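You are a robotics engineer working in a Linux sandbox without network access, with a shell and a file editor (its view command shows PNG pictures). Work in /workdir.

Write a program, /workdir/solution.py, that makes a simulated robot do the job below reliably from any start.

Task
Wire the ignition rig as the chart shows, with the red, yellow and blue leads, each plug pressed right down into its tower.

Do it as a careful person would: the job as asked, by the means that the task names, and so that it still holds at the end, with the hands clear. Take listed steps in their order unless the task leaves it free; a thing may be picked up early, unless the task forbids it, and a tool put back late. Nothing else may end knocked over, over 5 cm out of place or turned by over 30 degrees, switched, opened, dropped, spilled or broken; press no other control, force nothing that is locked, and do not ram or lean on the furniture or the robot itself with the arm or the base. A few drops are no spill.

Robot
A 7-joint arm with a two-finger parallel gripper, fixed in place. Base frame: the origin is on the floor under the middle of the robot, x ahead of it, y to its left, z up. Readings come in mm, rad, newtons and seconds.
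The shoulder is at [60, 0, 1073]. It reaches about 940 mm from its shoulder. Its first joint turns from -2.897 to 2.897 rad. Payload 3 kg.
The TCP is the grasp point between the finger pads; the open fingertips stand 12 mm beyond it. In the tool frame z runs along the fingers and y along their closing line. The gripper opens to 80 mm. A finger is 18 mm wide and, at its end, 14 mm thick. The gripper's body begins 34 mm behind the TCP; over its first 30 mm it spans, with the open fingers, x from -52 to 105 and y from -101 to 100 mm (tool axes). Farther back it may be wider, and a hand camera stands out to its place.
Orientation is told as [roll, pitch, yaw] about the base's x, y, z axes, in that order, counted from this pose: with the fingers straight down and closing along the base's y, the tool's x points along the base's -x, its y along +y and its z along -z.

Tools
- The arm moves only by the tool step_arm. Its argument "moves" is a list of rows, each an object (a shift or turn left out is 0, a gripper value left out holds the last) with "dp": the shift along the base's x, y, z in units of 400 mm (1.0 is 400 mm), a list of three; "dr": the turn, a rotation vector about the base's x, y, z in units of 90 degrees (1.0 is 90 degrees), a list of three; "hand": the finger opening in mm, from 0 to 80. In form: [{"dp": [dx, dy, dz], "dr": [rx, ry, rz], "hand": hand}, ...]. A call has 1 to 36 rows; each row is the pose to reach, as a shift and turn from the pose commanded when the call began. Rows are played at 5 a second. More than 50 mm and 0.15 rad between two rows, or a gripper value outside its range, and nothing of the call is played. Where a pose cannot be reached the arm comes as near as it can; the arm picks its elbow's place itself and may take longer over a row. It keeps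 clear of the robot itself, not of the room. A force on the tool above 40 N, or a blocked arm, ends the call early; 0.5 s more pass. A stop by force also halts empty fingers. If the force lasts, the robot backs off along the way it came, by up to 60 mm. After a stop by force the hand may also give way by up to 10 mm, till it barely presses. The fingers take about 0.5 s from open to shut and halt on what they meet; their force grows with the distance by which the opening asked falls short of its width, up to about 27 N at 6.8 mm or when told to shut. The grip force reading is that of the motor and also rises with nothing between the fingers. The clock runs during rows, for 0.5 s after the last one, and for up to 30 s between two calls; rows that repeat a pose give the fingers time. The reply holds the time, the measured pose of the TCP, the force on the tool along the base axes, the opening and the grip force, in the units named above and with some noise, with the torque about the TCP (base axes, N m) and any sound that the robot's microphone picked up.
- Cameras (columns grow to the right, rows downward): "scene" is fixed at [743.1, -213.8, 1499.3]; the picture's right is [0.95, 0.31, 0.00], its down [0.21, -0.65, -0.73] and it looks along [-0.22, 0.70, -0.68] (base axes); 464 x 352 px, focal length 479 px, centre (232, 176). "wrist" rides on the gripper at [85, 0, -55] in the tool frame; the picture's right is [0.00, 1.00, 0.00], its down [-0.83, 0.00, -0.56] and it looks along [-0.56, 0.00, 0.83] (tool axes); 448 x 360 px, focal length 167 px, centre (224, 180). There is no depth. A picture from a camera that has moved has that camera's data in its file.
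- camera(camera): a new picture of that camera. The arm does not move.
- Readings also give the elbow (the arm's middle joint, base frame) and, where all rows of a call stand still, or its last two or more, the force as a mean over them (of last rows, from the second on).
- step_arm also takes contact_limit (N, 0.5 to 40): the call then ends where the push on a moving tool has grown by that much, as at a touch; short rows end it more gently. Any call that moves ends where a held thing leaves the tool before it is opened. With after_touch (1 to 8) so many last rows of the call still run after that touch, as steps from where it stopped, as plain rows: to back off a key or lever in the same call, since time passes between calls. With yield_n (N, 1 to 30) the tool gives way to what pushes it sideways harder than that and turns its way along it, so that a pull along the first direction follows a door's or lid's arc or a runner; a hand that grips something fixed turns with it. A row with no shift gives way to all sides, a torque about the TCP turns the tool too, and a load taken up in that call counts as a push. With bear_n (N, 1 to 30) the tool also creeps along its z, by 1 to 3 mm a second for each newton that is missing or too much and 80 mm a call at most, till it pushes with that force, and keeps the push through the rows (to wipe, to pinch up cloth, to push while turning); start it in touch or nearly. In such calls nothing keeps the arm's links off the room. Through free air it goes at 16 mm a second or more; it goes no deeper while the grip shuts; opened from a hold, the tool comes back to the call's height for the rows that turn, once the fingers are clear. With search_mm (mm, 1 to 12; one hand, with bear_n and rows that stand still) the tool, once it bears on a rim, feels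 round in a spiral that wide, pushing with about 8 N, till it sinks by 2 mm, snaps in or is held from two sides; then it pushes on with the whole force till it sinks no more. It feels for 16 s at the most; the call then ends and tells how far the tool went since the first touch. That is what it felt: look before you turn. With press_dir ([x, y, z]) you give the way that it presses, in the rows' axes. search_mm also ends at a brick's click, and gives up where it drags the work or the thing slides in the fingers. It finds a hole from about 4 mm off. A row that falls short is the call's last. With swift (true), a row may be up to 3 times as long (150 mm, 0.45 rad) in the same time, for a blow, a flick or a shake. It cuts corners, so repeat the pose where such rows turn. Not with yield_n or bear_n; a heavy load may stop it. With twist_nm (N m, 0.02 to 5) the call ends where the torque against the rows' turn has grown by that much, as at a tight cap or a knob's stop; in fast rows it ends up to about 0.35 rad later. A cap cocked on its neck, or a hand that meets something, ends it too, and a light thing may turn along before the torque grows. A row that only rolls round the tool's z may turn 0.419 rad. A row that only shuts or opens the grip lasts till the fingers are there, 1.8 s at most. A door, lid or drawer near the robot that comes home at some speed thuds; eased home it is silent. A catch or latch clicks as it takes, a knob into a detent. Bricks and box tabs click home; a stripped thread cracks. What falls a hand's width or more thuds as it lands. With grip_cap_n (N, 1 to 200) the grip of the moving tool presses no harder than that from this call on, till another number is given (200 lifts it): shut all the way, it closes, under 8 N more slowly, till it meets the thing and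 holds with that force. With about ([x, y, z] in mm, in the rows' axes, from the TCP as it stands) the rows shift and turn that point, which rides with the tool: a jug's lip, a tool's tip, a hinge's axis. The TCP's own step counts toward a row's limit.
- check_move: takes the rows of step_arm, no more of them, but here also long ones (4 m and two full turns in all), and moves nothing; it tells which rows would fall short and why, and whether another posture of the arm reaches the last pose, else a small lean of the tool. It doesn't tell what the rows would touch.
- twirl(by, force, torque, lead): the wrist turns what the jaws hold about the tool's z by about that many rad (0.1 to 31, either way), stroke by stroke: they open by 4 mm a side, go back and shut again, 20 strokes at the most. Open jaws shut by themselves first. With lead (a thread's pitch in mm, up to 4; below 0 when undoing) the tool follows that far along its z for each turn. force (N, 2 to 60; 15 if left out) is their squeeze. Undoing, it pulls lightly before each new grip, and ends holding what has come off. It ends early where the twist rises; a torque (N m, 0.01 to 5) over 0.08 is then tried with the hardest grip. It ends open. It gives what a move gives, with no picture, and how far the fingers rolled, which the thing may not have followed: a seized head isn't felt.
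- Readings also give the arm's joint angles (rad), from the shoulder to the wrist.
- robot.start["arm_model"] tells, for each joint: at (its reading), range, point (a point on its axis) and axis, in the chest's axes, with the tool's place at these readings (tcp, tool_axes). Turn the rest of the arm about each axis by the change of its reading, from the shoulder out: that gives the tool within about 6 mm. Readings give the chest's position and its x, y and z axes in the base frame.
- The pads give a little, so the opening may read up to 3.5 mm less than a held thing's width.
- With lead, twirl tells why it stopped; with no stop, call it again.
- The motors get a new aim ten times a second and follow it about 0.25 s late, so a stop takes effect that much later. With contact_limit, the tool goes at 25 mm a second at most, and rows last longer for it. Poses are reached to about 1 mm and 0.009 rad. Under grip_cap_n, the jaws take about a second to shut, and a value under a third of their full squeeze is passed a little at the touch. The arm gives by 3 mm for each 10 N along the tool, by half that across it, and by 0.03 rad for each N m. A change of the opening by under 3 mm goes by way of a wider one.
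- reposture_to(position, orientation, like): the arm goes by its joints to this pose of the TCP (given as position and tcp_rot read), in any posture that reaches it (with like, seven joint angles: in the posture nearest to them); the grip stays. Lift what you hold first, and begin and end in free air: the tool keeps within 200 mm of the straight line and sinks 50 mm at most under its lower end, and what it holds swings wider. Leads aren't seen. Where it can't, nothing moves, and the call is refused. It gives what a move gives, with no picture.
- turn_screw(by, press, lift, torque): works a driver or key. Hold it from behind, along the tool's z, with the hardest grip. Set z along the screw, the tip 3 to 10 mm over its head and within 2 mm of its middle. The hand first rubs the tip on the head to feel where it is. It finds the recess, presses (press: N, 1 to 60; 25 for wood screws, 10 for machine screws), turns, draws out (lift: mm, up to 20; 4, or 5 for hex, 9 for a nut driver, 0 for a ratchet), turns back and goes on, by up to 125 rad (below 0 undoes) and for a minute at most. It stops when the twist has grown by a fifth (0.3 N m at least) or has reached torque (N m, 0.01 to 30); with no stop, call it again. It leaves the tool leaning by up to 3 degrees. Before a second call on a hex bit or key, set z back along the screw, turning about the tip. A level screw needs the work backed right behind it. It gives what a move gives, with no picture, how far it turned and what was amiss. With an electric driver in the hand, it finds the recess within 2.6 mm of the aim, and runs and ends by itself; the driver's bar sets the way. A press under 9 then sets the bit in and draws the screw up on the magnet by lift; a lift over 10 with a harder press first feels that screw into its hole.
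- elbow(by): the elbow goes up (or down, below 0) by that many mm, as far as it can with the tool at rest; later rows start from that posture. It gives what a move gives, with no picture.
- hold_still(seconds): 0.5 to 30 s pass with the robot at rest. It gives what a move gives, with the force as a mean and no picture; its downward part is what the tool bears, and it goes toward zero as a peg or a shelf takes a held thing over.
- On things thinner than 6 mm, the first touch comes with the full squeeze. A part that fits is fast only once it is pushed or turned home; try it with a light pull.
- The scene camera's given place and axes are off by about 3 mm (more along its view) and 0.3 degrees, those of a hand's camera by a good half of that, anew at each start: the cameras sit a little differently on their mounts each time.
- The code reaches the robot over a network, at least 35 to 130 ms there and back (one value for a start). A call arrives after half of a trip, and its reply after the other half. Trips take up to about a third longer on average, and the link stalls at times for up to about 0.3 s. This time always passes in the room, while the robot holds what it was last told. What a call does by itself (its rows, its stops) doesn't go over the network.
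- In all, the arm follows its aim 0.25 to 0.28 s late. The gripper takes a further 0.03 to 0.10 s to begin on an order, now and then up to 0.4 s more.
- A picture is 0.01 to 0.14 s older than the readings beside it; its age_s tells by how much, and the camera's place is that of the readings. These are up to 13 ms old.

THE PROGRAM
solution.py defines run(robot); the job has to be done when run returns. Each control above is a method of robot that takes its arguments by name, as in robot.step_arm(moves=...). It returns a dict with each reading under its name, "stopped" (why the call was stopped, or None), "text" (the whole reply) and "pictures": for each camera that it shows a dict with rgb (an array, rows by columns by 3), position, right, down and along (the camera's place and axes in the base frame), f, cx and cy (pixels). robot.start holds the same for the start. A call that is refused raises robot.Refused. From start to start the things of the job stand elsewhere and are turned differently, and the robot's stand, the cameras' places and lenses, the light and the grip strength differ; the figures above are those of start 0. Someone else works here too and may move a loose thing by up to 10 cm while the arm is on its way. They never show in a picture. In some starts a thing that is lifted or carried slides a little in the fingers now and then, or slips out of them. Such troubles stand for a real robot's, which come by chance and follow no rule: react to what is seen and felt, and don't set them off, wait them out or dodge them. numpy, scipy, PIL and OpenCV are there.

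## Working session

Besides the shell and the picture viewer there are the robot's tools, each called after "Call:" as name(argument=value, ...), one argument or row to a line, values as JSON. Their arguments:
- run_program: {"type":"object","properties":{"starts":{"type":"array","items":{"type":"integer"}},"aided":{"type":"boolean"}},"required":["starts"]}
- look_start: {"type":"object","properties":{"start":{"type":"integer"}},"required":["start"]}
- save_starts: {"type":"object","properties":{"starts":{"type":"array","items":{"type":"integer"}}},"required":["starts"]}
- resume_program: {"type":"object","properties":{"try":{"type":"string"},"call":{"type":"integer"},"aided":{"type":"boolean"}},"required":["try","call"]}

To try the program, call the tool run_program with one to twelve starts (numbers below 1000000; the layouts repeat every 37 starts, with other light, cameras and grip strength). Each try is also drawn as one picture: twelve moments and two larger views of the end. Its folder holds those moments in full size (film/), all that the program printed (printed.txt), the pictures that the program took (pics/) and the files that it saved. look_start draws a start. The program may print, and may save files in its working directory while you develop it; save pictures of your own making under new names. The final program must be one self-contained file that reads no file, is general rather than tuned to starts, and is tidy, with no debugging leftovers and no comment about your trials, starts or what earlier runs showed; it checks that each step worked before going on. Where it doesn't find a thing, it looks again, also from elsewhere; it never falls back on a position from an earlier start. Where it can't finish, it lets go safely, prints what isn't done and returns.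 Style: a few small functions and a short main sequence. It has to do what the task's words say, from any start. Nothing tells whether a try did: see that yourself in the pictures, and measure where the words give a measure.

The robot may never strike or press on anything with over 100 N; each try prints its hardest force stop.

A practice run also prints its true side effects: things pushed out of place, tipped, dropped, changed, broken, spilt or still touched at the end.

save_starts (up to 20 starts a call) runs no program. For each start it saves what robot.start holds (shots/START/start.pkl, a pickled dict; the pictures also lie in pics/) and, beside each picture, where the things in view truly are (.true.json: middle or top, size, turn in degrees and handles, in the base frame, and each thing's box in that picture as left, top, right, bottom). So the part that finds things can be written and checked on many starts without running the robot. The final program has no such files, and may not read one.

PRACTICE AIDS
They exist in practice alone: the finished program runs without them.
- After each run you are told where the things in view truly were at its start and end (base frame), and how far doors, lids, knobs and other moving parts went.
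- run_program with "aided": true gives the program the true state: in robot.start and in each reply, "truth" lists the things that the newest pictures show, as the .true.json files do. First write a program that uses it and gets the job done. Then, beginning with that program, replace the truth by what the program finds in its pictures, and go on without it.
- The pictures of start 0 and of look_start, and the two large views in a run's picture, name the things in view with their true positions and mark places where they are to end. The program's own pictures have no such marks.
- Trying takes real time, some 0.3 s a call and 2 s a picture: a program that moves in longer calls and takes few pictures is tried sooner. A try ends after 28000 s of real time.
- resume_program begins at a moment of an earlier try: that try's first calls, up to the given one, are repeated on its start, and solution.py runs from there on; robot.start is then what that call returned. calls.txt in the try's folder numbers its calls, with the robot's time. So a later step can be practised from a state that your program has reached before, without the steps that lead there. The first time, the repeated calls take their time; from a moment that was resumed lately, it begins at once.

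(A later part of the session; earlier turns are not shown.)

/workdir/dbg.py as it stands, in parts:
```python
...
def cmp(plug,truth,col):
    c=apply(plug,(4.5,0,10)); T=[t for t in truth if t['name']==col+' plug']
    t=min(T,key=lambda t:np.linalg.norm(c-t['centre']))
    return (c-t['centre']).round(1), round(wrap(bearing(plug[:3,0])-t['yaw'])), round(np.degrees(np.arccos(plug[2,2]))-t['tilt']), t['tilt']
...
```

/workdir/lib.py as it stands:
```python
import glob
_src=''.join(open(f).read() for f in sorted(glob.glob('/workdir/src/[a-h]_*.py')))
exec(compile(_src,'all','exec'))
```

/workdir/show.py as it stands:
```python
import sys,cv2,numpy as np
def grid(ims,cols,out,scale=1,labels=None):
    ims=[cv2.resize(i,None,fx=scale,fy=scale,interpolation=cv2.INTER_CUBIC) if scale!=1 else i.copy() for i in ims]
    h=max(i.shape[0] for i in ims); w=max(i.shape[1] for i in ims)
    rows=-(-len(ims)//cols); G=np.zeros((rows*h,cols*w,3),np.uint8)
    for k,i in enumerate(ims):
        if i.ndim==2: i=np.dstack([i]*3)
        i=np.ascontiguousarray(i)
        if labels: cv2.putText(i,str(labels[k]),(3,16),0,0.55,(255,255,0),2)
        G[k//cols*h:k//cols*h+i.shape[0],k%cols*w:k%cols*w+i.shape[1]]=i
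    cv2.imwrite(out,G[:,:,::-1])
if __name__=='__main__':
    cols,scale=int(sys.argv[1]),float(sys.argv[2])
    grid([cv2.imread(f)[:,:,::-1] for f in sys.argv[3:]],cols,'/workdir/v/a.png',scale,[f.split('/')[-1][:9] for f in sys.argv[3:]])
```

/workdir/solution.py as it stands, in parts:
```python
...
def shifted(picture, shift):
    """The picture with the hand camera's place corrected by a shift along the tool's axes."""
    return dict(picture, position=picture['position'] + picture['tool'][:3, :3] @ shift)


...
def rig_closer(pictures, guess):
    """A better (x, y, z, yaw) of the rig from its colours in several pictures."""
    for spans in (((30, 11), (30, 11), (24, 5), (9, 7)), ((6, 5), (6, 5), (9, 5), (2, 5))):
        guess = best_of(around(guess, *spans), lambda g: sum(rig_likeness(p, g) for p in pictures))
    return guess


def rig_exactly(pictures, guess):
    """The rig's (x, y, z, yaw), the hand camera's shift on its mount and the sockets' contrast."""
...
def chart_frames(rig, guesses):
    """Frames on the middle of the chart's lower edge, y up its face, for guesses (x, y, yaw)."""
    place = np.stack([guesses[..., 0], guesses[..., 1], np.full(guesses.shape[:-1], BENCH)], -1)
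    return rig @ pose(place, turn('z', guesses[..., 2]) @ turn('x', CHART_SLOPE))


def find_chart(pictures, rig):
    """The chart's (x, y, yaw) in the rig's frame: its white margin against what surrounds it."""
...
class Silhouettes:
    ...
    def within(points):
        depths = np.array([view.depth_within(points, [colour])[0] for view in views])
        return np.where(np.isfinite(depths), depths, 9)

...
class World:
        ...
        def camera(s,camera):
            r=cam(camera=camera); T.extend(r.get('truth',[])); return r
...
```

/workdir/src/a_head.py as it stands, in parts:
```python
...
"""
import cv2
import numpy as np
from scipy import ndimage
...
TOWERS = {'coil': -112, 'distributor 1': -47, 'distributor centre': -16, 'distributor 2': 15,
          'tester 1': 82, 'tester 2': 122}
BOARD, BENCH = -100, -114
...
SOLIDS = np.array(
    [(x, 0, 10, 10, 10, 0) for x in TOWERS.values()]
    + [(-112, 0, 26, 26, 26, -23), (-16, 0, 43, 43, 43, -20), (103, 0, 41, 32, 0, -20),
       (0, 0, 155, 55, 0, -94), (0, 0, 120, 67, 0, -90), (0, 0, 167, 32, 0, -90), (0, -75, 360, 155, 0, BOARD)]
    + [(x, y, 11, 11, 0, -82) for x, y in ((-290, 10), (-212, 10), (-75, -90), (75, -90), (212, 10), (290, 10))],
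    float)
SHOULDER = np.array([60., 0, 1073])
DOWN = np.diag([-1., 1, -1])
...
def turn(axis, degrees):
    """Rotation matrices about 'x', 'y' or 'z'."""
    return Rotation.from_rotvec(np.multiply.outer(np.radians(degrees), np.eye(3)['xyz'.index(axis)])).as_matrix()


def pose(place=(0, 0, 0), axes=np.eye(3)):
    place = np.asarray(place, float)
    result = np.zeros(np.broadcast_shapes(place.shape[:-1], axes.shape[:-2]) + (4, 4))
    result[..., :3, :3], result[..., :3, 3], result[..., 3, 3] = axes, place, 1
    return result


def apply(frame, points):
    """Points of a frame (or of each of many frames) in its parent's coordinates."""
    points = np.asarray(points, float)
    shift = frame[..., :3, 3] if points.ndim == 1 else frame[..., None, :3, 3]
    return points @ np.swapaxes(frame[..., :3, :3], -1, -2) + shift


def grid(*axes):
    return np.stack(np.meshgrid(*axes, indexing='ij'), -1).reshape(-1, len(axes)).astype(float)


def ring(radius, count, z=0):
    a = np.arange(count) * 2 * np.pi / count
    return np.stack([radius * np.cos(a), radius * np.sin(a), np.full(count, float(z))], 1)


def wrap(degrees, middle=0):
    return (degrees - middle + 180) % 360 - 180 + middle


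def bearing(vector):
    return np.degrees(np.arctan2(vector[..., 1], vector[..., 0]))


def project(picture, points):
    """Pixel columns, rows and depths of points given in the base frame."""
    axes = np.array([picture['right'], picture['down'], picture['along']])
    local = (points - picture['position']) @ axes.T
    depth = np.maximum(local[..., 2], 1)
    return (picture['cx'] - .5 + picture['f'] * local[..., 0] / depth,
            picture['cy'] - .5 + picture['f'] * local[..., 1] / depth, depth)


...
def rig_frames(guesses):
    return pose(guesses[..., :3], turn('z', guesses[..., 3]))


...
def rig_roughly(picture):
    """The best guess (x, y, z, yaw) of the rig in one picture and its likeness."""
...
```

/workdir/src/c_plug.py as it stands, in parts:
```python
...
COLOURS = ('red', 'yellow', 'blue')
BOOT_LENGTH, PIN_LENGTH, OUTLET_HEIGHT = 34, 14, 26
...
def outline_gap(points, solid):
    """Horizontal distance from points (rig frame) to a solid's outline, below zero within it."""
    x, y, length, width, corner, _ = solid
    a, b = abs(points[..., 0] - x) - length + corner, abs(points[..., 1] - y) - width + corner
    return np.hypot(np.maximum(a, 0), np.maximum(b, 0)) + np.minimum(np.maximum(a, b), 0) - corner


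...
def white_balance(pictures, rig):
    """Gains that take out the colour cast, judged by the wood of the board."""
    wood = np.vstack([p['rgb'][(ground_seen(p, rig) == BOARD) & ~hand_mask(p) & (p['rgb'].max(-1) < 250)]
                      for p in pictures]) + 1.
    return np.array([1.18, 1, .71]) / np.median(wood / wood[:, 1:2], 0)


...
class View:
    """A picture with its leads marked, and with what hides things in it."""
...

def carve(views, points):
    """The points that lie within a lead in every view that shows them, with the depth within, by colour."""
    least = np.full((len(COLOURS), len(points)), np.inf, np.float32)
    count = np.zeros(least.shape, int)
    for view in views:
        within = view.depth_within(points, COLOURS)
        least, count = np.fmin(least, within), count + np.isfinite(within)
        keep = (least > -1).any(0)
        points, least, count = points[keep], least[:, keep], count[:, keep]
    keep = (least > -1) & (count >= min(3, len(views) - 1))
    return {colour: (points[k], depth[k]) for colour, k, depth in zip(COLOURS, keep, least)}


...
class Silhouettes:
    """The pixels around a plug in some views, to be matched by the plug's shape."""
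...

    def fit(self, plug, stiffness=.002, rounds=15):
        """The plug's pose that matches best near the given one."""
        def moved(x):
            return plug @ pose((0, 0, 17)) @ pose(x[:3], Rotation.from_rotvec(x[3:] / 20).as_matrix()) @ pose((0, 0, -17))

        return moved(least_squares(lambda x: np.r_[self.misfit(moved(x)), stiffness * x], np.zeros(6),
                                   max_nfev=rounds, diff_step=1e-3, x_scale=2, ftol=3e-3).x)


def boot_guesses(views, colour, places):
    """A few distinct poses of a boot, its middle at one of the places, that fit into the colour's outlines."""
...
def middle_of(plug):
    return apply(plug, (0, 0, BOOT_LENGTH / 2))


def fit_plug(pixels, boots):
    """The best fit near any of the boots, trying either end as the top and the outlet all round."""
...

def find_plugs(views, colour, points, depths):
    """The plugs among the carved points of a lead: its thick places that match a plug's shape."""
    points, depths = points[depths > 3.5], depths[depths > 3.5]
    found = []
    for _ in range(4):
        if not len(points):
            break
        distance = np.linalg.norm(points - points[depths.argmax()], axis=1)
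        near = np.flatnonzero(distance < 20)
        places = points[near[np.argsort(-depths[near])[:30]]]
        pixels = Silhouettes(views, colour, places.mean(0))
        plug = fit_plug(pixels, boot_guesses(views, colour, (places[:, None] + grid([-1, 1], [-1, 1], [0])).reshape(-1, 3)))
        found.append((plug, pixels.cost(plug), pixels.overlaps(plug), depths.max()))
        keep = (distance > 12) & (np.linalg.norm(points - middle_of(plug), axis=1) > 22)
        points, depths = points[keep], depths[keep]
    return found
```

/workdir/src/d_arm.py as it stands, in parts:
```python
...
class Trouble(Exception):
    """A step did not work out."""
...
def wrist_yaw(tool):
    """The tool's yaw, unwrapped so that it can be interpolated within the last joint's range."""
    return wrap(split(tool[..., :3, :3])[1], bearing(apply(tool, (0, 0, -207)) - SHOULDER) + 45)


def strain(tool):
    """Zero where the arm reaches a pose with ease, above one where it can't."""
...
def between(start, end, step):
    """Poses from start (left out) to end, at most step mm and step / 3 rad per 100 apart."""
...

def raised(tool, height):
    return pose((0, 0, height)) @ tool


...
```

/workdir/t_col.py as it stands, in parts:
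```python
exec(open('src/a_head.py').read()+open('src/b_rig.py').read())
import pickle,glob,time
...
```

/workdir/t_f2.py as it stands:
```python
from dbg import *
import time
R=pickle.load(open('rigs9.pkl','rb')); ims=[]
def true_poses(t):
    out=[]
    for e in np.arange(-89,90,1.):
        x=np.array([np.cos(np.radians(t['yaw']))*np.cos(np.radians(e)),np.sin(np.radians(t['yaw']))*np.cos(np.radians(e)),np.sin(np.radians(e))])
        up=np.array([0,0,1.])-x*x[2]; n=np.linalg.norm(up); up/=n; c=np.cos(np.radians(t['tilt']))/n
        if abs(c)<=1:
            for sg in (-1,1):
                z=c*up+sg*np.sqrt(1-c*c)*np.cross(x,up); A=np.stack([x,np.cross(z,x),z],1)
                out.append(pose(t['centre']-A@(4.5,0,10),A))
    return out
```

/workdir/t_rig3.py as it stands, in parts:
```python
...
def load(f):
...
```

```bash
cd /workdir; python3 - <<'E'
s=open('src/a_head.py').read()
s=s.replace("(-212, 10)","(-214, 10)").replace("(212, 10)","(214, 10)")
s=s.replace('''import cv2
import numpy as np''','''from collections import namedtuple

import cv2
import numpy as np''')
s=s.replace('''def project(picture''','''def lift(heights):
    return pose(np.multiply.outer(heights, (0, 0, 1)))


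def project(picture''')
open('src/a_head.py','w').write(s)

s=open('src/c_plug.py').read()
a=s.index("def find_plugs")
s=s[:a]+'''def find_plugs(views, colour, points, depths, count):
    """Up to count plugs among the carved points of a lead: its thick places that match a plug's shape."""
    points, depths = points[depths > 3.5], depths[depths > 3.5]
    found = []
    for _ in range(count + 2):
        if len(found) == count or depths.max(initial=0) < 4.5:
            break
        distance = np.linalg.norm(points - points[depths.argmax()], axis=1)
        near = np.flatnonzero(distance < 20)
        places = points[near[np.argsort(-depths[near])[:30]]]
        pixels = Silhouettes(views, colour, places.mean(0))
        places = (places[:, None] + grid([-1, 1], [-1, 1], [0])).reshape(-1, 3)
        plug = fit_plug(pixels, boot_guesses(views, colour, places))
        note('cand', colour, plug, pixels.overlaps(plug).round(2), depths.max().round(1))  #DBG
        if pixels.agreement(plug) > .85:
            found.append(plug)
        keep = (distance > 12) & (np.linalg.norm(points - middle_of(plug), axis=1) > 22)
        points, depths = points[keep], depths[keep]
    return found
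'''
s=s.replace('''    def fit(self, plug''','''    def agreement(self, plug):
        overlaps = self.overlaps(plug)
        return np.nanmean(np.minimum(overlaps, 1)) if np.isfinite(overlaps).any() else 0

    def fit(self, plug''')
s=s.replace('''def carve(views, points):
    """The points that lie within a lead in every view that shows them, with the depth within, by colour."""''','''def carve(views, points, witnesses):
    """By colour, the points within a lead's outline in all views that show them, and how deep within."""''')
s=s.replace("(count >= min(3, len(views) - 1))","(count >= witnesses)")
open('src/c_plug.py','w').write(s)

s=open('src/d_arm.py').read()
a=s.index("def raised")
s=s[:a]+'''def at_height(tool, height):
    """The tool's pose raised to at least this height."""
    return lift(max(0, height - tool[2, 3])) @ tool


class Arm:
    """Moves the tool through absolute poses and keeps the newest readings."""

    def __init__(self, robot):
        self.robot, self.reading = robot, robot.start
        self.aim = self.tool
        self.camera_shift = np.zeros(3)
        self.heard = []

    @property
    def tool(self):
        axes = Rotation.from_euler('xyz', self.reading['tcp_rot']).as_matrix() @ DOWN
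        return pose(self.reading['position'], axes)

    def rows(self, poses):
        return [{'dp': ((p[:3, 3] - self.aim[:3, 3]) / 400).tolist(),
                 'dr': (Rotation.from_matrix(p[:3, :3] @ self.aim[:3, :3].T).as_rotvec() / (np.pi / 2)).tolist()}
                for p in poses]

    def route(self, goals, step):
        poses = [self.aim]
        for goal in goals:
            poses += between(poses[-1], goal, step)
        return poses[1:]

    def play(self, poses, hand=None, **options):
        """One call of step_arm; true if it ran to its end."""
        rows = [row if hand is None else dict(row, hand=hand) for row in self.rows(poses)]
        self.reading = self.robot.step_arm(moves=rows, **options)
        self.heard += [line for line in self.reading['text'].splitlines() if line.startswith('heard')]
        astray = np.linalg.norm(self.tool[:3, 3] - poses[-1][:3, 3]) > 5
        self.aim = self.tool if self.reading['stopped'] or astray else poses[-1]
        return not self.reading['stopped']

    def move(self, *goals, step=30, **options):
        poses = self.route(goals, step)
        return all(self.play(poses[i:i + 36], **options) for i in range(0, len(poses), 36))

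    def reaches(self, *goals):
        """Whether the arm can go through these poses."""
        poses = self.route(goals, 40)
        poses = [poses[i] for i in np.unique(np.linspace(0, len(poses) - 1, 36).round().astype(int))]
        answer = self.robot.check_move(moves=self.rows(poses))
        note('check', answer)  #DBG
        return 'short' not in answer['text']

    def picture(self):
        picture = self.robot.camera(camera='wrist')['pictures']['wrist']
        return shifted(dict(picture, tool=self.tool, opening=self.reading['gripper_width']), self.camera_shift)
'''
open('src/d_arm.py','w').write(s)
E
cat > src/e_world.py <<'E'


# ---------------------------------------------------------------- the workplace

CAMERA = np.array([85., 0, -55])
WORK_AREA = (-490, -300), (490, 220)


def finger_points(opening):
    finger = np.vstack([grid([-9, 0, 9], opening / 2 + np.array([0, 7, 14 + max(0, -4 - z) * .4]), [z])
                        for z in (12, 4, -4, -13, -22)])
    return np.vstack([finger, finger * (1, -1, 1)])


# Points on the hand and the wrist (tool frame), with some room to spare.
HAND_POINTS = np.vstack([grid([-23, -8, 8, 23], np.linspace(-102, 102, 18), [-31]),
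                         grid([-30, 30], np.linspace(-105, 105, 15), [-46, -62, -78, -95]),
                         grid([-40, -56], [-20, 0, 20], [-38, -62, -86]),
                         grid([55, 80, 95, 110], [-16, 16], [-84]), grid([78, 94, 110], [-16, 0, 16], [-46, -62]),
                         grid([-30, 45], [-92], [-105, -145]),
                         *[ring(60, 12, z) for z in (-125, -180, -240)]])

Seated = namedtuple('Seated', 'colour plug')


class World:
    """What is known of the rig, the chart and the leads."""

    def __init__(self, rig):
        self.rig, self.chart, self.gains = rig, None, None
        self.leads = {colour: np.zeros((0, 3)) for colour in COLOURS}
        self.seated = {}

    def local(self, points):
        return apply(np.linalg.inv(self.rig), points)

    def socket(self, tower, outlet=0):
        """The pose of a plug pressed into a tower, its outlet turned so in the rig's frame."""
        return self.rig @ pose((TOWERS[tower], 0, 0), turn('z', outlet))

    def solids(self):
        plugs = [(*self.local(apply(plug, (x, 0, 0)))[:2], r, r, r, top) for _, plug in self.seated.values()
                 for x, r, top in ((0, 8, BOOT_LENGTH), (12, 5, OUTLET_HEIGHT + 5))]
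        return np.vstack([SOLIDS, np.reshape(plugs, (-1, 6))]).astype(np.float32)

    def clearance(self, points):
        """Distance from points to the nearest rigid thing."""
        local = self.local(points).astype(np.float32)
        least = local[..., 2] - BENCH
        for solid in self.solids():
            side, above = outline_gap(local, solid), local[..., 2] - solid[5]
            least = np.minimum(least, np.hypot(np.maximum(side, 0), np.maximum(above, 0))
                               + np.minimum(np.maximum(side, above), 0))
        if self.chart is not None:
            beyond = abs(apply(np.linalg.inv(self.chart), points) - (0, 148, -100)) - (210, 150, 100)
            least = np.minimum(least, np.linalg.norm(np.maximum(beyond, 0), axis=-1) - 8)
        return least

    def room(self, tools, points):
        """The least clearance of these points of the tool, for each pose."""
        return self.clearance(apply(tools, points)).min(-1)

    def free_for_hand(self, tools, spare):
        """Whether the open hand keeps that far from everything, leads included."""
        return ((self.room(tools, np.vstack([HAND_POINTS, finger_points(80)])) > spare)
                & ~np.any(crowding(tools, 80, self.lead_points(), spare - 8), 0))

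    def lead_points(self, colours=COLOURS):
        return np.vstack([self.leads[colour] for colour in colours])

    def trace_leads(self, views, target, reach, witnesses=3):
        """Renews the leads' points within reach of the target; gives them with their depths, by colour."""
        middle = self.local(target)[:2]
        low, high = np.maximum(middle - reach, WORK_AREA[0]), np.minimum(middle + reach, WORK_AREA[1])
        points = grid(np.arange(low[0], high[0], 3.5), np.arange(low[1], high[1], 3.5), np.arange(BENCH + 3, 100, 3.5))
        carved = carve(views, apply(self.rig, points).astype(np.float32), witnesses)
        for colour, (points, depths) in carved.items():
            free = self.clearance(points) > 1
            carved[colour] = points[free], depths[free]
            elsewhere = abs(self.local(self.leads[colour])[:, :2] - middle).max(1) > reach
            self.leads[colour] = np.vstack([self.leads[colour][elsewhere], points[free & (depths > .5)]])
        return carved


def crowding(tools, opening, points, spare=0):
    """How many of the points lie in the way of the fingers, and of the hand, coming in along the tool's z."""
    stride = len(points) // 1200 + 1
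    x, y, z = np.moveaxis(apply(np.linalg.inv(tools).astype(np.float32), points[::stride].astype(np.float32)), -1, 0)
    y, z = abs(y) - spare, z - spare
    fingers = (abs(x) < 10 + spare) & (y < opening / 2 + 15) & (z < 13) & (z > -34)
    hand = ((abs(x) < 22 + spare) & (y < 101) & (z < -33)) | ((abs(x - 27) < 80 + spare) & (y < 18) & (z < -42))
    return stride * fingers.sum(-1), stride * hand.sum(-1)


def way_over(world, start, goal):
    """Corners of a way for the empty hand, over whatever stands between two poses."""
    low = min(start[2, 3], goal[2, 3])
    for height in np.arange(low, max(low, world.rig[2, 3] + 150) + 30, 30):
        corners = at_height(start, height), at_height(goal, height)
        if world.free_for_hand(np.array(between(*corners, 20)), 20).all():
            break
    return [*corners, goal]


def travel(arm, world, goal, hand=80):
    up, over, _ = way_over(world, arm.aim, goal)
    if not (arm.move(up) and arm.move(over, over, goal, goal, goal, hand=hand)):
        raise Trouble('the hand met something on its way')


def viewpoints(world, target, count, nearest, lowest, slant=30):
    """Tool poses from which the hand camera sees the target from well spread directions."""
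    yaw, lean, distance = grid(np.arange(-96, 193, 24), [0, 15, 30], nearest + np.arange(0, 180, 20)).T
    axes = turn('z', bearing(target - SHOULDER)) @ turn('y', -lean) @ turn('z', yaw) @ DOWN
    sight = axes @ turn('y', -slant)[:, 2]
    tools = pose(target - sight * distance[:, None] - axes @ CAMERA, axes)
    usable = (strain(tools) < .6) & (world.local(tools[:, :3, 3])[:, 2] > lowest) & world.free_for_hand(tools, 22)
    blocked = world.clearance(target - sight[:, None] * np.arange(25, 150, 8)[:, None]).min(1) < 8
    merit = np.where(usable, -.2 * distance - .3 * lean - 60 * blocked - .03 * abs(yaw - 30), -np.inf)
    chosen, apart = [], np.full(len(tools), 55.)
    while len(chosen) < count and np.isfinite(merit).any():
        best = (merit + apart).argmax()
        chosen.append(tools[best])
        apart = np.minimum(apart, np.degrees(np.arccos(np.minimum(sight @ sight[best], 1))))
        merit[apart < 8] = -np.inf
    return chosen


def look_at(arm, world, target, *arguments):
    """Pictures of the target from its viewpoints, visited in one sweep of the wrist."""
    tools = sorted(viewpoints(world, target, *arguments), key=wrist_yaw)
    if tools and abs(wrist_yaw(tools[-1]) - wrist_yaw(arm.aim)) < abs(wrist_yaw(tools[0]) - wrist_yaw(arm.aim)):
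        tools.reverse()
    pictures = []
    for tool in tools:
        travel(arm, world, tool)
        pictures.append(arm.picture())
    return pictures


def find_rig(arm):
    """Finds the rig, the chart and roughly the leads, and calibrates the hand camera on the sockets."""
    scene = arm.robot.camera(camera='scene')['pictures']['scene']
    guess, likeness = rig_roughly(scene)
    world = World(rig_frames(guess))
    pictures = []
    for x in sorted((-170, 170), key=lambda x: np.linalg.norm(apply(world.rig, (x, 0, 0)) - arm.aim[:3, 3])):
        pictures += look_at(arm, world, apply(world.rig, (x, -20, BOARD)), 1, 330, 170, 22)
    guess = rig_closer(pictures + [scene], guess)
    world.rig = rig_frames(guess)
    world.chart = chart_frames(world.rig, find_chart(pictures + [scene], world.rig))
    close = look_at(arm, world, world.rig[:3, 3], 4, 135, 55, 18)
    guess, arm.camera_shift, contrast = rig_exactly(close, guess)
    note('rig', guess.round(1), arm.camera_shift.round(1), round(likeness, 2), round(contrast, 2))  #DBG
    world.rig = rig_frames(guess)
    world.gains = white_balance(pictures + close, world.rig)
    views = [View(shifted(p, arm.camera_shift), world.rig, world.gains) for p in pictures + close]
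    world.trace_leads(views, world.rig[:3, 3], 500, 2)
    return world


def survey(arm, world, target, count, nearest, lowest):
    return [View(p, world.rig, world.gains) for p in look_at(arm, world, target, count, nearest, lowest)]
E
cat > src/f_plan.py <<'E'


# ---------------------------------------------------------------- planning how to take a plug to a tower

PICK_OPENING, RELEASE_OPENING = 28, 23
APPROACH = 45
Plan = namedtuple('Plan', 'cost plug grip pick tower socket')


def good_grips():
    """Tool poses (plug frame) that hold the boot well and keep off the outlet, and what speaks against each."""
    height, spin, lean, back = grid([8, 10, 14, 18, 22, 26], np.arange(0, 360, 15), np.arange(-60, 91, 15), [0, 4, 7]).T
    grips = lift(height) @ pose(axes=turn('z', spin) @ turn('y', lean) @ DOWN) @ lift(-back)
    x, _, z = apply(np.linalg.inv(grips), grid([0], [0], np.arange(BOOT_LENGTH))).T
    held = ((abs(x) < 9) & (abs(z - 1) < 10)).sum(0)
    outlet = np.vstack([ring(r, 12, s) for s, r in ((9, 6), (13, 6), (17, 6), (23, 4), (30, 4))])
    x, y, z = apply(np.linalg.inv(grips), outlet[:, ::-1] + (0, 0, OUTLET_HEIGHT)).T
    pinched = ((abs(x) < 10) & (abs(y) > 8) & (z < 13)).any(0)
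    beside = ((abs(x) < 12) & (abs(y) > 6.5) & (z < 15)).any(0)
    cost = (.25 * (20 - held) + (lean / 45) ** 2 + 1.5 * beside + .2 * back + .06 * abs(height - 20)
            + .5 * (1 - np.cos(np.radians(spin))) + 2 * (z.min(0) < -24))
    usable = (held >= 14) & ~pinched
    return grips[usable], cost[usable]


GRIPS, GRIP_COSTS = good_grips()


def shortfall(room, wanted, least):
    """A cost that rises from 0 at the wanted room to 4 at the least that will do."""
    return np.where(room < least, np.inf, 4 * np.clip((wanted - room) / (wanted - least), 0, 1) ** 2)


def pose_costs(world, tools, opening, cables, weight):
    """What speaks against poses of the tool: too little room, or cables in the way."""
    fingers, hand = crowding(tools, opening, cables)
    return (shortfall(world.room(tools, finger_points(opening)), 4, 1) + weight * (fingers + .4 * hand)
            + shortfall(world.room(tools, HAND_POINTS), 10, 2))


def reach_costs(tools):
    lean = np.degrees(np.arccos(np.clip(-tools[..., 2, 2], -1, 1)))
    return shortfall(-strain(tools), 0, -1) + (lean / 50) ** 2


def picks(world, plug):
    """Ways to pick up a plug: grips, the tool's poses and their costs, best first."""
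    index, roll = grid(np.arange(len(GRIPS)), [0, -10, 10]).T
    grips = GRIPS[index.astype(int)]
    tools = plug @ grips @ pose(axes=turn('x', roll))
    cost = GRIP_COSTS[index.astype(int)] + .3 * abs(roll) + reach_costs(tools)
    cables = apply(np.linalg.inv(plug), world.lead_points())
    own = np.linalg.norm(cables - np.clip(cables, 0, (0, 0, BOOT_LENGTH)), axis=1) < 13
    own |= np.linalg.norm(cables - (14, 0, OUTLET_HEIGHT), axis=1) < 9
    cables = apply(plug, cables[~own & (np.linalg.norm(cables, axis=1) < 180)])
    upright = np.flatnonzero(np.isfinite(cost) & (tools[:, 2, 2] < -.45))
    cost = cost[upright] + pose_costs(world, tools[upright], PICK_OPENING, cables, .4)
    order = np.argsort(cost)[:np.isfinite(cost).sum()]
    return grips[upright[order]], tools[upright[order]], cost[order]


def outlet_costs(world, tower, outlets, towards):
    """The cable should leave sideways on the side where it lies, and over no other tower."""
    here = np.array([TOWERS[tower], 0, 0])
    side = 90 if towards[1] > 0 else -90
    wanted = side + np.clip(wrap(bearing(towards - here) - side), -25, 25)
    cable = here + (turn('z', outlets) @ (1, 0, 0))[:, None] * np.arange(15, 80, 5)[:, None]
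    others = np.array([(x, 0, 0) for name, x in TOWERS.items() if name != tower])
    gap = np.linalg.norm(cable[:, :, None] - others, axis=-1).min((1, 2))
    return (wrap(outlets - wanted) / 45) ** 2 + 2 * shortfall(gap, 28, 14)


def plans(world, colour, plug, tower):
    """Ways to take a plug to a tower, best first."""
    grips, tools, pick_costs = picks(world, plug)
    lead, start = world.local(world.leads[colour]), world.local(middle_of(plug))
    distance = np.linalg.norm(lead - start, axis=1)
    towards = lead[distance > distance.max() / 3].mean(0)
    outlets = np.arange(0, 360, 10.)
    sockets = world.socket(tower, outlets)
    places = sockets @ grips[:, None]
    leaving = outlets - (wrap(0) + wrist_yaw(places.reshape(-1, 4, 4)).reshape(places.shape[:2]) - wrist_yaw(tools)[:, None])
    near = bearing(lead[distance < 90].mean(0) - start)
    swing = wrap(bearing(towards - start) - near) + wrap(bearing(towards - (TOWERS[tower], 0, 0)) - bearing(towards - start))
    winding = wrap(near - leaving) + swing - (outlets - leaving)
    cost = (pick_costs[:, None] + outlet_costs(world, tower, outlets, towards) + (np.maximum(abs(winding) - 90, 0) / 70) ** 2
            + reach_costs(places.reshape(-1, 4, 4)).reshape(winding.shape)).ravel()
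    order = np.argsort(cost)[:np.isfinite(cost).sum()]
    cables = world.lead_points([c for c in COLOURS if c != colour])
    cables = cables[world.local(cables)[:, 2] > -30]
    for first in range(0, min(len(order), 12000), 1500):
        part = order[first:first + 1500]
        tried = places.reshape(-1, 4, 4)[part]
        total = cost[part] + pose_costs(world, lift(4) @ tried, RELEASE_OPENING, cables, .04)
        total += shortfall(world.room(tried, HAND_POINTS), 6, 0) + 2 * (world.room(tried, finger_points(16)) < .5)
        for k in np.argsort(total)[:np.isfinite(total).sum()]:
            i, j = divmod(part[k], len(outlets))
            yield Plan(total[k], plug, grips[i], tools[i], tower, sockets[j])
E
cat > src/g_act.py <<'E'


# ---------------------------------------------------------------- handling a plug

PLUG_POINTS = np.vstack([ring(8, 6, z) for z in (0, BOOT_LENGTH)] + [(0, 0, -PIN_LENGTH)])


def carry_way(world, plan):
    """Corners of the way from the pick to above the tower, coming in from the cable's side."""
    place = plan.socket @ plan.grip
    side = np.sign(plan.socket[:3, 0] @ world.rig[:3, 1])
    start = world.local(plan.pick[:3, 3])
    lane = pose(world.rig[:3, 1] * side * np.clip(abs(start[1]), 40, 70)) @ place
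    points = np.vstack([HAND_POINTS, finger_points(16), apply(np.linalg.inv(plan.grip), PLUG_POINTS)])
    for height in place[2, 3] + np.arange(35, 140, 10):
        corners = [at_height(tool, height) for tool in (plan.pick, lane, place)]
        poses = np.array(between(*corners[:2], 10) + between(*corners[1:], 10))
        if world.room(poses, HAND_POINTS).min() > 12 and world.room(poses, points).min() > 8:
            break
    return corners


def reachable(arm, world, plan):
    before = plan.pick @ lift(-APPROACH)
    return arm.reaches(*way_over(world, arm.aim, before), plan.pick, *carry_way(world, plan), plan.socket @ plan.grip)


def pick_up(arm, world, colour, plan):
    """Grips the plug; gives its pose in the tool's frame."""
    travel(arm, world, plan.pick @ lift(-APPROACH), PICK_OPENING)
    pixels = Silhouettes([View(arm.picture(), world.rig, world.gains)], colour, middle_of(plan.plug))
    note('pre', colour, plan.plug, round(pixels.agreement(plan.plug), 2))  #DBG
    if pixels.agreement(plan.plug) < .75:
        raise Trouble('the plug is not where it was seen')
    arm.move(plan.pick @ lift(-25), step=10)
    if not arm.move(plan.pick, step=5, contact_limit=8):
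        note('touch', (np.linalg.inv(plan.pick) @ arm.tool)[:3, 3].round(1))  #DBG
        if np.linalg.norm(arm.tool[:3, 3] - plan.pick[:3, 3]) > 4:
            arm.move(plan.pick @ lift(-APPROACH), step=10)
            raise Trouble('the fingers met something beside the plug')
    arm.play([arm.aim] * 2, hand=0)
    note('shut', arm.reading['gripper_width'], (np.linalg.inv(plan.pick) @ arm.tool)[:3, 3].round(1))  #DBG
    if not 13 < arm.reading['gripper_width'] < 18:
        arm.play([arm.aim], hand=PICK_OPENING)
        arm.move(plan.pick @ lift(-APPROACH), step=10)
        raise Trouble('the fingers did not shut on the boot')
    return pose((np.linalg.inv(arm.tool) @ plan.pick)[:3, 3] * (1, 0, 1)) @ np.linalg.inv(plan.grip)


def look_in_hand(arm, world, colour, hold):
    """The plug's pose in the tool's frame as the hand camera sees it now."""
    picture = arm.picture()
    pixels = Silhouettes([View(picture, world.rig, world.gains)], colour, middle_of(arm.tool @ hold))
    plug = pixels.fit(arm.tool @ hold, stiffness=.015)
    note('prior', colour, arm.tool @ hold, round(pixels.agreement(arm.tool @ hold), 2))  #DBG
    note('hand', colour, plug, round(pixels.agreement(plug), 2), (np.linalg.inv(plug) @ arm.tool @ hold @ [0, 0, -14, 1] - [0, 0, -14, 1])[:3].round(1))  #DBG
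    keep('hand', dict(picture=picture, hold=hold, colour=colour))  #DBG
    return np.linalg.inv(arm.tool) @ plug


def press_in(arm, world, colour, plan, hold):
    above = lift(PIN_LENGTH + 8) @ plan.socket
    arm.move(above @ np.linalg.inv(hold), step=8, contact_limit=8)
    seen = look_in_hand(arm, world, colour, hold)
    miss = apply(above, (0, 0, -PIN_LENGTH)) - apply(arm.tool @ hold, (0, 0, -PIN_LENGTH))
    start = pose(miss) @ arm.aim
    arm.heard.clear()

    def state(what):  #DBG
        note(what, (np.linalg.inv(plan.socket) @ arm.tool @ hold)[:3, 3].round(1), np.round(arm.reading['wrist_force']), arm.reading['stopped'], arm.heard)  #DBG

    arm.move(start, lift(-PIN_LENGTH - 10) @ start, step=3, contact_limit=5)
    state('touch')  #DBG
    arm.play([arm.aim] * 6, bear_n=22, search_mm=6, press_dir=[0, 0, -1])
    state('search')  #DBG
    note(arm.reading['text'][-400:])  #DBG
    snapped = any('snap' in sound for sound in arm.heard)
    arm.aim = arm.tool
    arm.play([arm.aim] * 2, hand=RELEASE_OPENING)
    arm.move(arm.aim @ lift(-APPROACH), step=8)
    return snapped


def places_to_look(world, colour):
    for _ in range(2):
        if len(world.leads[colour]):
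            points = world.local(world.leads[colour])
            yield (*np.percentile(points[:, :2], (10, 90), axis=0).mean(0), BOARD + 20)
    yield from ((x, y, BOARD + 20) for x, y in ((-250, 0), (0, -130), (250, 0), (0, 80)))


def locate(arm, world, colour):
    """The loose plugs of a lead and the views that show them."""
    wanted = 2 - sum(seated.colour == colour for seated in world.seated.values())
    for place in places_to_look(world, colour):
        target = apply(world.rig, place)
        views = survey(arm, world, target, 4, 260, 100)
        points, depths = world.trace_leads(views, target, 250)[colour]
        loose = world.clearance(points) > 6
        plugs = find_plugs(views, colour, points[loose], depths[loose], wanted)
        if plugs:
            return plugs, views
    raise Trouble(f'no loose {colour} plug was found')


def plug_in(arm, world, colour, tower):
    plugs, views = locate(arm, world, colour)
    best = [next(plans(world, colour, plug, tower), None) for plug in plugs]
    note('options', [None if plan is None else round(plan.cost, 1) for plan in best])  #DBG
    plug = min(zip(plugs, best), key=lambda pair: np.inf if pair[1] is None else pair[1].cost)[0]
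    close = survey(arm, world, middle_of(plug), 3, 150, -60)
    pixels = Silhouettes(views + close, colour, middle_of(plug))
    plug = fit_plug(pixels, [plug])
    note('close', colour, plug, pixels.overlaps(plug).round(2))  #DBG
    keep('plan', dict(world=world.__dict__, plug=plug, colour=colour, tower=tower))  #DBG
    for count, plan in enumerate(plans(world, colour, plug, tower)):
        if count > 10 or reachable(arm, world, plan):
            break
    else:
        raise Trouble('no way to grip the plug')
    note('plan', describe(world, plan))  #DBG
    hold = pick_up(arm, world, colour, plan)
    way = carry_way(world, plan)
    if not arm.move(*way, step=15, contact_limit=10):
        note('carry', arm.reading['stopped'], arm.reading['wrist_force'])  #DBG
        arm.play([arm.aim], hand=PICK_OPENING)
        raise Trouble('the lead caught on something')
    if press_in(arm, world, colour, plan, hold):
        world.seated[tower] = Seated(colour, plan.socket)
    points = world.leads[colour]
    world.leads[colour] = np.vstack([points, np.linspace(plan.socket[:3, 3], points.mean(0), len(points) // 2)])


WIRING = {'red': ('distributor centre', 'coil'), 'yellow': ('distributor 1', 'tester 1'), 'blue': ('distributor 2', 'tester 2')}


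def run(robot):
    robot = watched(robot)  #DBG
    arm = Arm(robot)
    world = find_rig(arm)
    for colour, towers in WIRING.items():
        for tower in towers:
            for _ in range(2):
                try:
                    if tower not in world.seated:
                        plug_in(arm, world, colour, tower)
                except Trouble as trouble:
                    note('TROUBLE', trouble)  #DBG
    travel(arm, world, at_height(arm.aim, world.rig[2, 3] + 200))
    finish(world)  #DBG
E
cat > src/x_debug.py <<'E'


import pickle, time, copy
_D = dict(truth=[], n=0, log=[], kept=[], clock=0, t0=time.time())
np.set_printoptions(suppress=True, linewidth=200)


def _cmp(colour, plug):
    T = [t for t in _D['truth'] if t['name'] == colour + ' plug']
    c = apply(plug, (4.5, 0, 10))
    tilt = round(np.degrees(np.arccos(np.clip(plug[2, 2], -1, 1))))
    if not T:
        return f"at {c.round()} tilt {tilt}"
    t = min(T, key=lambda t: np.linalg.norm(c - t['centre']))
    return f"err {(c - t['centre']).round(1)} yaw{wrap(bearing(plug[:3, 0]) - t['yaw']):+.0f} tilt {tilt}/{t['tilt']}"


def note(*a):
    a = list(a)
    if len(a) > 2 and isinstance(a[2], np.ndarray) and a[2].shape == (4, 4):
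        a[2] = _cmp(a[1], a[2])
    with open('log.txt', 'a') as f:
        print(_D['n'], *a, file=f)


def keep(kind, data):
    with open('kept.pkl', 'ab') as f:
        pickle.dump((kind, _D['n'], data, _D['truth']), f)


def describe(world, plan):
    g = plan.grip
    lean = lambda t: round(np.degrees(np.arccos(np.clip(-t[2, 2], -1, 1))))
    return (f"{plan.tower} cost {plan.cost:.1f} from {world.local(middle_of(plan.plug)).round()} tcp {g[:3, 3].round()} spin {bearing(g[:3, 1]) - 90:.0f} "
            f"lean {lean(g)} picklean {lean(plan.pick)} outlet {wrap(bearing(plan.socket[:3, 0]) - bearing(world.rig[:3, 0])):.0f} "
            f"turn {wrist_yaw(plan.socket @ g) - wrist_yaw(plan.pick):.0f}")


def finish(world):
    print('seated', len(world.seated), 'clock', _D['clock'], 'calls', _D['n'], 'real', round(time.time() - _D['t0']))


def watched(robot):
    class Watched:
        start = robot.start

        def __getattr__(self, name):
            def call(**k):
                _D['n'] += 1
                r = getattr(robot, name)(**k)
                if name == 'camera':
                    _D['truth'] = r.get('truth', [])
                _D['clock'] = r.get('clock', _D['clock'])
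                if name == 'step_arm' and (r['stopped'] or 'heard' in r['text'] or 'short' in r['text']):
                    note('   !', r['stopped'], [l for l in r['text'].splitlines() if 'heard' in l or 'short' in l], np.round(r['wrist_force']))
                return r
            return call
    return Watched()
E
cat > build.sh <<'E'
#!/bin/bash
cd /workdir
if [ "$1" = final ]; then cat src/[a-h]_*.py | grep -v '#DBG' > solution.py; else cat src/[a-h]_*.py src/x_debug.py > solution.py; fi
python3 -c "import ast;ast.parse(open('solution.py').read())" && wc -l solution.py
E
chmod +x build.sh; ./build.sh
cat >> lib.py <<'E'
note=lambda *a:None
keep=lambda *a:None
_s=open('/workdir/src/x_debug.py').read(); exec(_s[_s.index('def describe'):_s.index('def finish')])
E
cat > t_plan.py <<'E'
from t_f2 import *
import time
print(len(GRIPS))
for s,(g,sh) in R.items():
    D=pickle.load(open(f'runs/009_start{s}/log.pkl','rb')); truth=D['truth']
    W=World(rig_frames(g)); W.gains=D['world']['gains']; W.chart=D['world']['chart']
    for l in D['log']:
        if l['kind']!='wide': continue
        col=l['col']; t=time.time()
        V=[View(shifted(p,sh-D['shift']),W.rig,W.gains) for p in l['pics']]
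        P,d=W.trace_leads(V,l['target'],250)[col]; t1=time.time()
        for plug in find_plugs(V,col,P,d,2):
            t2=time.time(); p=next(plans(W,col,plug,WIRING[col][0]),None)
            print(s,col[:3],len(W.leads[col]),cmp(plug,truth,col)[-1],describe(W,p)[12:] if p else None,'%.1f %.1f'%(t1-t,time.time()-t2))
        for k,tw in enumerate(WIRING[col]): W.seated[tw]=Seated(col,W.socket(tw,-90 if col=='yellow' else 90))
E
python3 t_plan.py
```

```text
1018 solution.py
953
0 red 449 76 None 1.7 0.0
0 red 449 73 None 1.7 0.1
0 yel 578 0 1 cost 1.7 from [ 76. -89. -66.] tcp [ 0.  0. 22.] spin -180 lean 15 picklean 16 outlet -140 turn -49 1.7 1.6
0 yel 578 3 1 cost 3.9 from [-159. -133.  -70.] tcp [ 0.  0. 22.] spin -180 lean 0 picklean 1 outlet -130 turn -119 1.7 1.6
0 blu 591 45 None 1.6 0.1
0 blu 591 40 2 cost 8.2 from [259.  50. -76.] tcp [-3.  0. 29.] spin 0 lean 45 picklean 20 outlet 20 turn -42 1.6 1.6
4 red 403 1 centre cost 1.8 from [-309.   23.  -66.] tcp [ 0.  0. 18.] spin -180 lean 15 picklean 14 outlet 80 turn 177 1.8 1.2
4 red 403 3 centre cost 3.8 from [-226.   30.  -70.] tcp [-1.  0. 18.] spin -15 lean 15 picklean 17 outlet 110 turn -196 1.8 1.0
4 yel 609 14 1 cost 0.6 from [126. -95. -70.] tcp [ 0.  0. 22.] spin 0 lean 15 picklean 14 outlet -140 turn 153 1.5 1.2
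4 yel 609 1 1 cost 4.0 from [-121. -111.  -70.] tcp [ 0.  0. 22.] spin -180 lean 15 picklean 14 outlet -140 turn -179 1.5 1.3
4 blu 721 58 None 1.5 0.2
4 blu 721 62 None 1.5 0.2
10 red 452 33 centre cost 17.8 from [-337.  103.  -87.] tcp [-2. -3. 12.] spin 60 lean 60 picklean 31 outlet 80 turn 78 1.5 0.1
10 red 452 30 centre cost 3.2 from [-229.  101.  -86.] tcp [-2.  0. 25.] spin 0 lean 30 picklean 33 outlet 110 turn 6 1.5 0.8
10 yel 604 102 None 1.3 0.2
10 yel 604 121 None 1.3 0.4
10 blu 498 34 None 1.4 0.0
10 blu 498 6 None 1.4 0.0
22 red 347 4 centre cost 1.2 from [-242.   22.  -70.] tcp [ 0.  0. 22.] spin -180 lean 15 picklean 17 outlet -110 turn -62 1.4 0.9
22 red 347 24 centre cost 1.0 from [-353.   -2.  -71.] tcp [ 0.  0. 18.] spin 0 lean 45 picklean 27 outlet 110 turn -40 1.4 0.8
22 yel 696 66 None 1.4 0.3
22 yel 696 46 1 cost 6.6 from [-112. -162.  -77.] tcp [ 0.  0. 26.] spin -180 lean 30 picklean 17 outlet -140 turn -252 1.4 1.6
22 blu 417 20 None 1.3 0.5
22 blu 417 3 2 cost 0.8 from [346. -63. -70.] tcp [ 0.  0. 22.] spin 0 lean 15 picklean 14 outlet 30 turn -131 1.3 1.6
30 red 569 74 centre cost 17.4 from [-345.   80.  -87.] tcp [-3. -5. 14.] spin 60 lean 60 picklean 7 outlet 80 turn 75 1.7 0.3
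30 red 569 60 centre cost 11.7 from [-192.   70.  -81.] tcp [-4. -2. 19.] spin -150 lean 45 picklean 24 outlet 130 turn -224 1.7 0.2
30 yel 508 0 1 cost 2.2 from [ 75. -90. -64.] tcp [ 0.  0. 18.] spin -180 lean 15 picklean 15 outlet -140 turn -47 1.6 1.6
30 yel 508 7 1 cost 3.9 from [-117. -140.  -69.] tcp [ 0.  0. 22.] spin -180 lean 15 picklean 14 outlet -140 turn -229 1.6 1.7
30 blu 529 1 2 cost 0.8 from [332.  40. -68.] tcp [ 0.  0. 18.] spin 0 lean 15 picklean 14 outlet 30 turn -204 1.5 1.2
30 blu 529 4 2 cost 2.8 from [190.  80. -69.] tcp [ 0.  0. 26.] spin -180 lean 0 picklean 1 outlet 30 turn 185 1.5 1.2
35 red 449 44 centre cost 17.4 from [-158.  110.  -90.] tcp [-4. -4. 13.] spin 45 lean 45 picklean 12 outlet 80 turn 55 1.3 0.6
35 red 449 45 centre cost 0.3 from [-335.   56.  -76.] tcp [ 0.  0. 18.] spin 0 lean 30 picklean 15 outlet 110 turn 9 1.3 1.0
35 yel 582 2 1 cost 3.8 from [-75. -90. -65.] tcp [ 0.  0. 22.] spin -180 lean 0 picklean 3 outlet -130 turn -43 1.4 1.2
35 yel 582 4 1 cost 2.7 from [ 131. -160.  -68.] tcp [ 0.  0. 22.] spin -180 lean 15 picklean 11 outlet -140 turn -60 1.4 1.4
35 blu 346 40 2 cost 1.4 from [336. -82. -74.] tcp [ 0.  0. 22.] spin 0 lean 15 picklean 29 outlet 30 turn -181 1.6 1.2
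35 blu 346 4 2 cost 2.3 from [213.  26. -65.] tcp [ 0.  0. 22.] spin -180 lean 0 picklean 6 outlet -40 turn -97 1.6 1.3
```

```bash
cd /workdir; cat > t_cases.py <<'E'
from t_f2 import *
import copy
C=[]
for s,(g,sh) in R.items():
    D=pickle.load(open(f'runs/009_start{s}/log.pkl','rb')); truth=D['truth']
    W=World(rig_frames(g)); W.gains=D['world']['gains']; W.chart=D['world']['chart']
    for l in D['log']:
        if l['kind']!='wide': continue
        col=l['col']
        V=[View(shifted(p,sh-D['shift']),W.rig,W.gains) for p in l['pics']]
        P,d=W.trace_leads(V,l['target'],250)[col]
        for plug in find_plugs(V,col,P,d,2): C.append((s,col,plug,copy.deepcopy(W.__dict__)|{'seated':{k:tuple(v) for k,v in W.seated.items()}}))
        for k,tw in enumerate(WIRING[col]): W.seated[tw]=Seated(col,W.socket(tw,-90 if col=='yellow' else 90))
pickle.dump(C,open('cases.pkl','wb'))
E
python3 t_cases.py; cat > t_plan.py <<'E'
from dbg import *
for s,col,plug,d in pickle.load(open('cases.pkl','rb')):
    W=World(d['rig']); W.__dict__.update(d); W.seated={k:Seated(*v) for k,v in W.seated.items()}
    p=next(plans(W,col,plug,WIRING[col][0]),None)
    if p and p.cost<10: continue
    p2=next(plans(W,col,plug,WIRING[col][1]),None)
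    T=plug@GRIPS; up=T[:,2,2]<-.45; st=strain(T)<1; f=W.room(T,finger_points(28))>1; h=W.room(T,HAND_POINTS)>2
    ch=W.chart; W.chart=None; h2=W.room(T,HAND_POINTS)>2; W.chart=ch
    L=np.linalg.inv(W.rig)@plug
    print(s,col[:3],middle_of(L).round(),'z',L[:3,2].round(1),'x',L[:3,0].round(1),'dist',round(np.linalg.norm(plug[:2,3]-SHOULDER[:2])),'up',up.sum(),'st',(up&st).sum(),'f',(up&f).sum(),'h',(up&h).sum(),'nochart',(up&h2).sum(),'fh',(up&f&h).sum(),'picks',len(picks(W,plug)[0]),[None if q is None else round(q.cost,1) for q in (p,p2)])
E
python3 t_plan.py
```

```text
0 red [-242.  111. -104.] z [-0.5  0.8  0.2] x [0.5 0.1 0.9] dist 829 up 179 st 8 f 0 h 0 nochart 9 fh 0 picks 0 [None, None]
0 red [-212.   45.  -89.] z [-0.9  0.4  0.4] x [ 0.2  0.9 -0.3] dist 764 up 376 st 152 f 0 h 28 nochart 31 fh 0 picks 0 [None, None]
0 blu [115. 113. -91.] z [0.4 0.5 0.8] x [-0.4 -0.6  0.6] dist 821 up 299 st 90 f 254 h 38 nochart 95 fh 38 picks 4 [None, np.float64(32.2)]
4 blu [156. 114. -96.] z [0.  0.8 0.5] x [ 0.9  0.2 -0.4] dist 787 up 528 st 101 f 23 h 33 nochart 34 fh 10 picks 15 [None, np.float64(16.0)]
4 blu [250.  84. -84.] z [0.2 0.9 0.5] x [-0.6  0.5 -0.6] dist 791 up 631 st 58 f 121 h 172 nochart 172 fh 51 picks 18 [None, np.float64(19.4)]
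10 red [-337.  103.  -87.] z [0.3 0.4 0.9] x [ 1.  -0.1 -0.3] dist 846 up 631 st 36 f 329 h 257 nochart 261 fh 184 picks 14 [np.float64(17.8), np.float64(18.2)]
10 yel [-140. -148.  -89.] z [-0.1 -1.  -0.2] x [-1.   0.1 -0.2] dist 577 up 124 st 124 f 7 h 30 nochart 30 fh 7 picks 21 [None, np.float64(30.5)]
10 yel [ 101. -158.  -79.] z [ 0.  -0.9 -0.5] x [ 0.8  0.3 -0.5] dist 585 up 127 st 115 f 77 h 23 nochart 23 fh 23 picks 60 [None, np.float64(22.2)]
10 blu [242. 103. -87.] z [-0.5  0.1  0.9] x [-0.4 -0.9 -0.1] dist 864 up 613 st 68 f 274 h 135 nochart 135 fh 92 picks 0 [None, None]
10 blu [184. 105. -83.] z [-0.  0.  1.] x [ 0.7 -0.7  0. ] dist 846 up 678 st 6 f 534 h 73 nochart 108 fh 70 picks 0 [None, None]
22 yel [119. -73. -82.] z [-0.4  0.9  0.4] x [ 0.7  0.5 -0.4] dist 619 up 428 st 310 f 28 h 5 nochart 5 fh 3 picks 0 [None, None]
22 blu [178.  49. -70.] z [-0.1  0.3  0.9] x [ 0.5  0.8 -0.2] dist 757 up 653 st 466 f 465 h 76 nochart 76 fh 73 picks 0 [None, None]
30 red [-345.   80.  -87.] z [0.3 0.8 0.4] x [ 0.9 -0.2 -0.4] dist 713 up 446 st 96 f 38 h 84 nochart 84 fh 10 picks 34 [np.float64(17.4), np.float64(17.8)]
30 red [-192.   70.  -81.] z [0.5 0.7 0.5] x [ 0.8 -0.5 -0.3] dist 669 up 520 st 133 f 40 h 34 nochart 34 fh 2 picks 11 [np.float64(11.7), np.float64(11.2)]
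35 red [-158.  110.  -90.] z [0.1 0.7 0.8] x [ 0.9  0.2 -0.3] dist 706 up 645 st 312 f 182 h 20 nochart 83 fh 17 picks 61 [np.float64(17.4), np.float64(17.1)]
```

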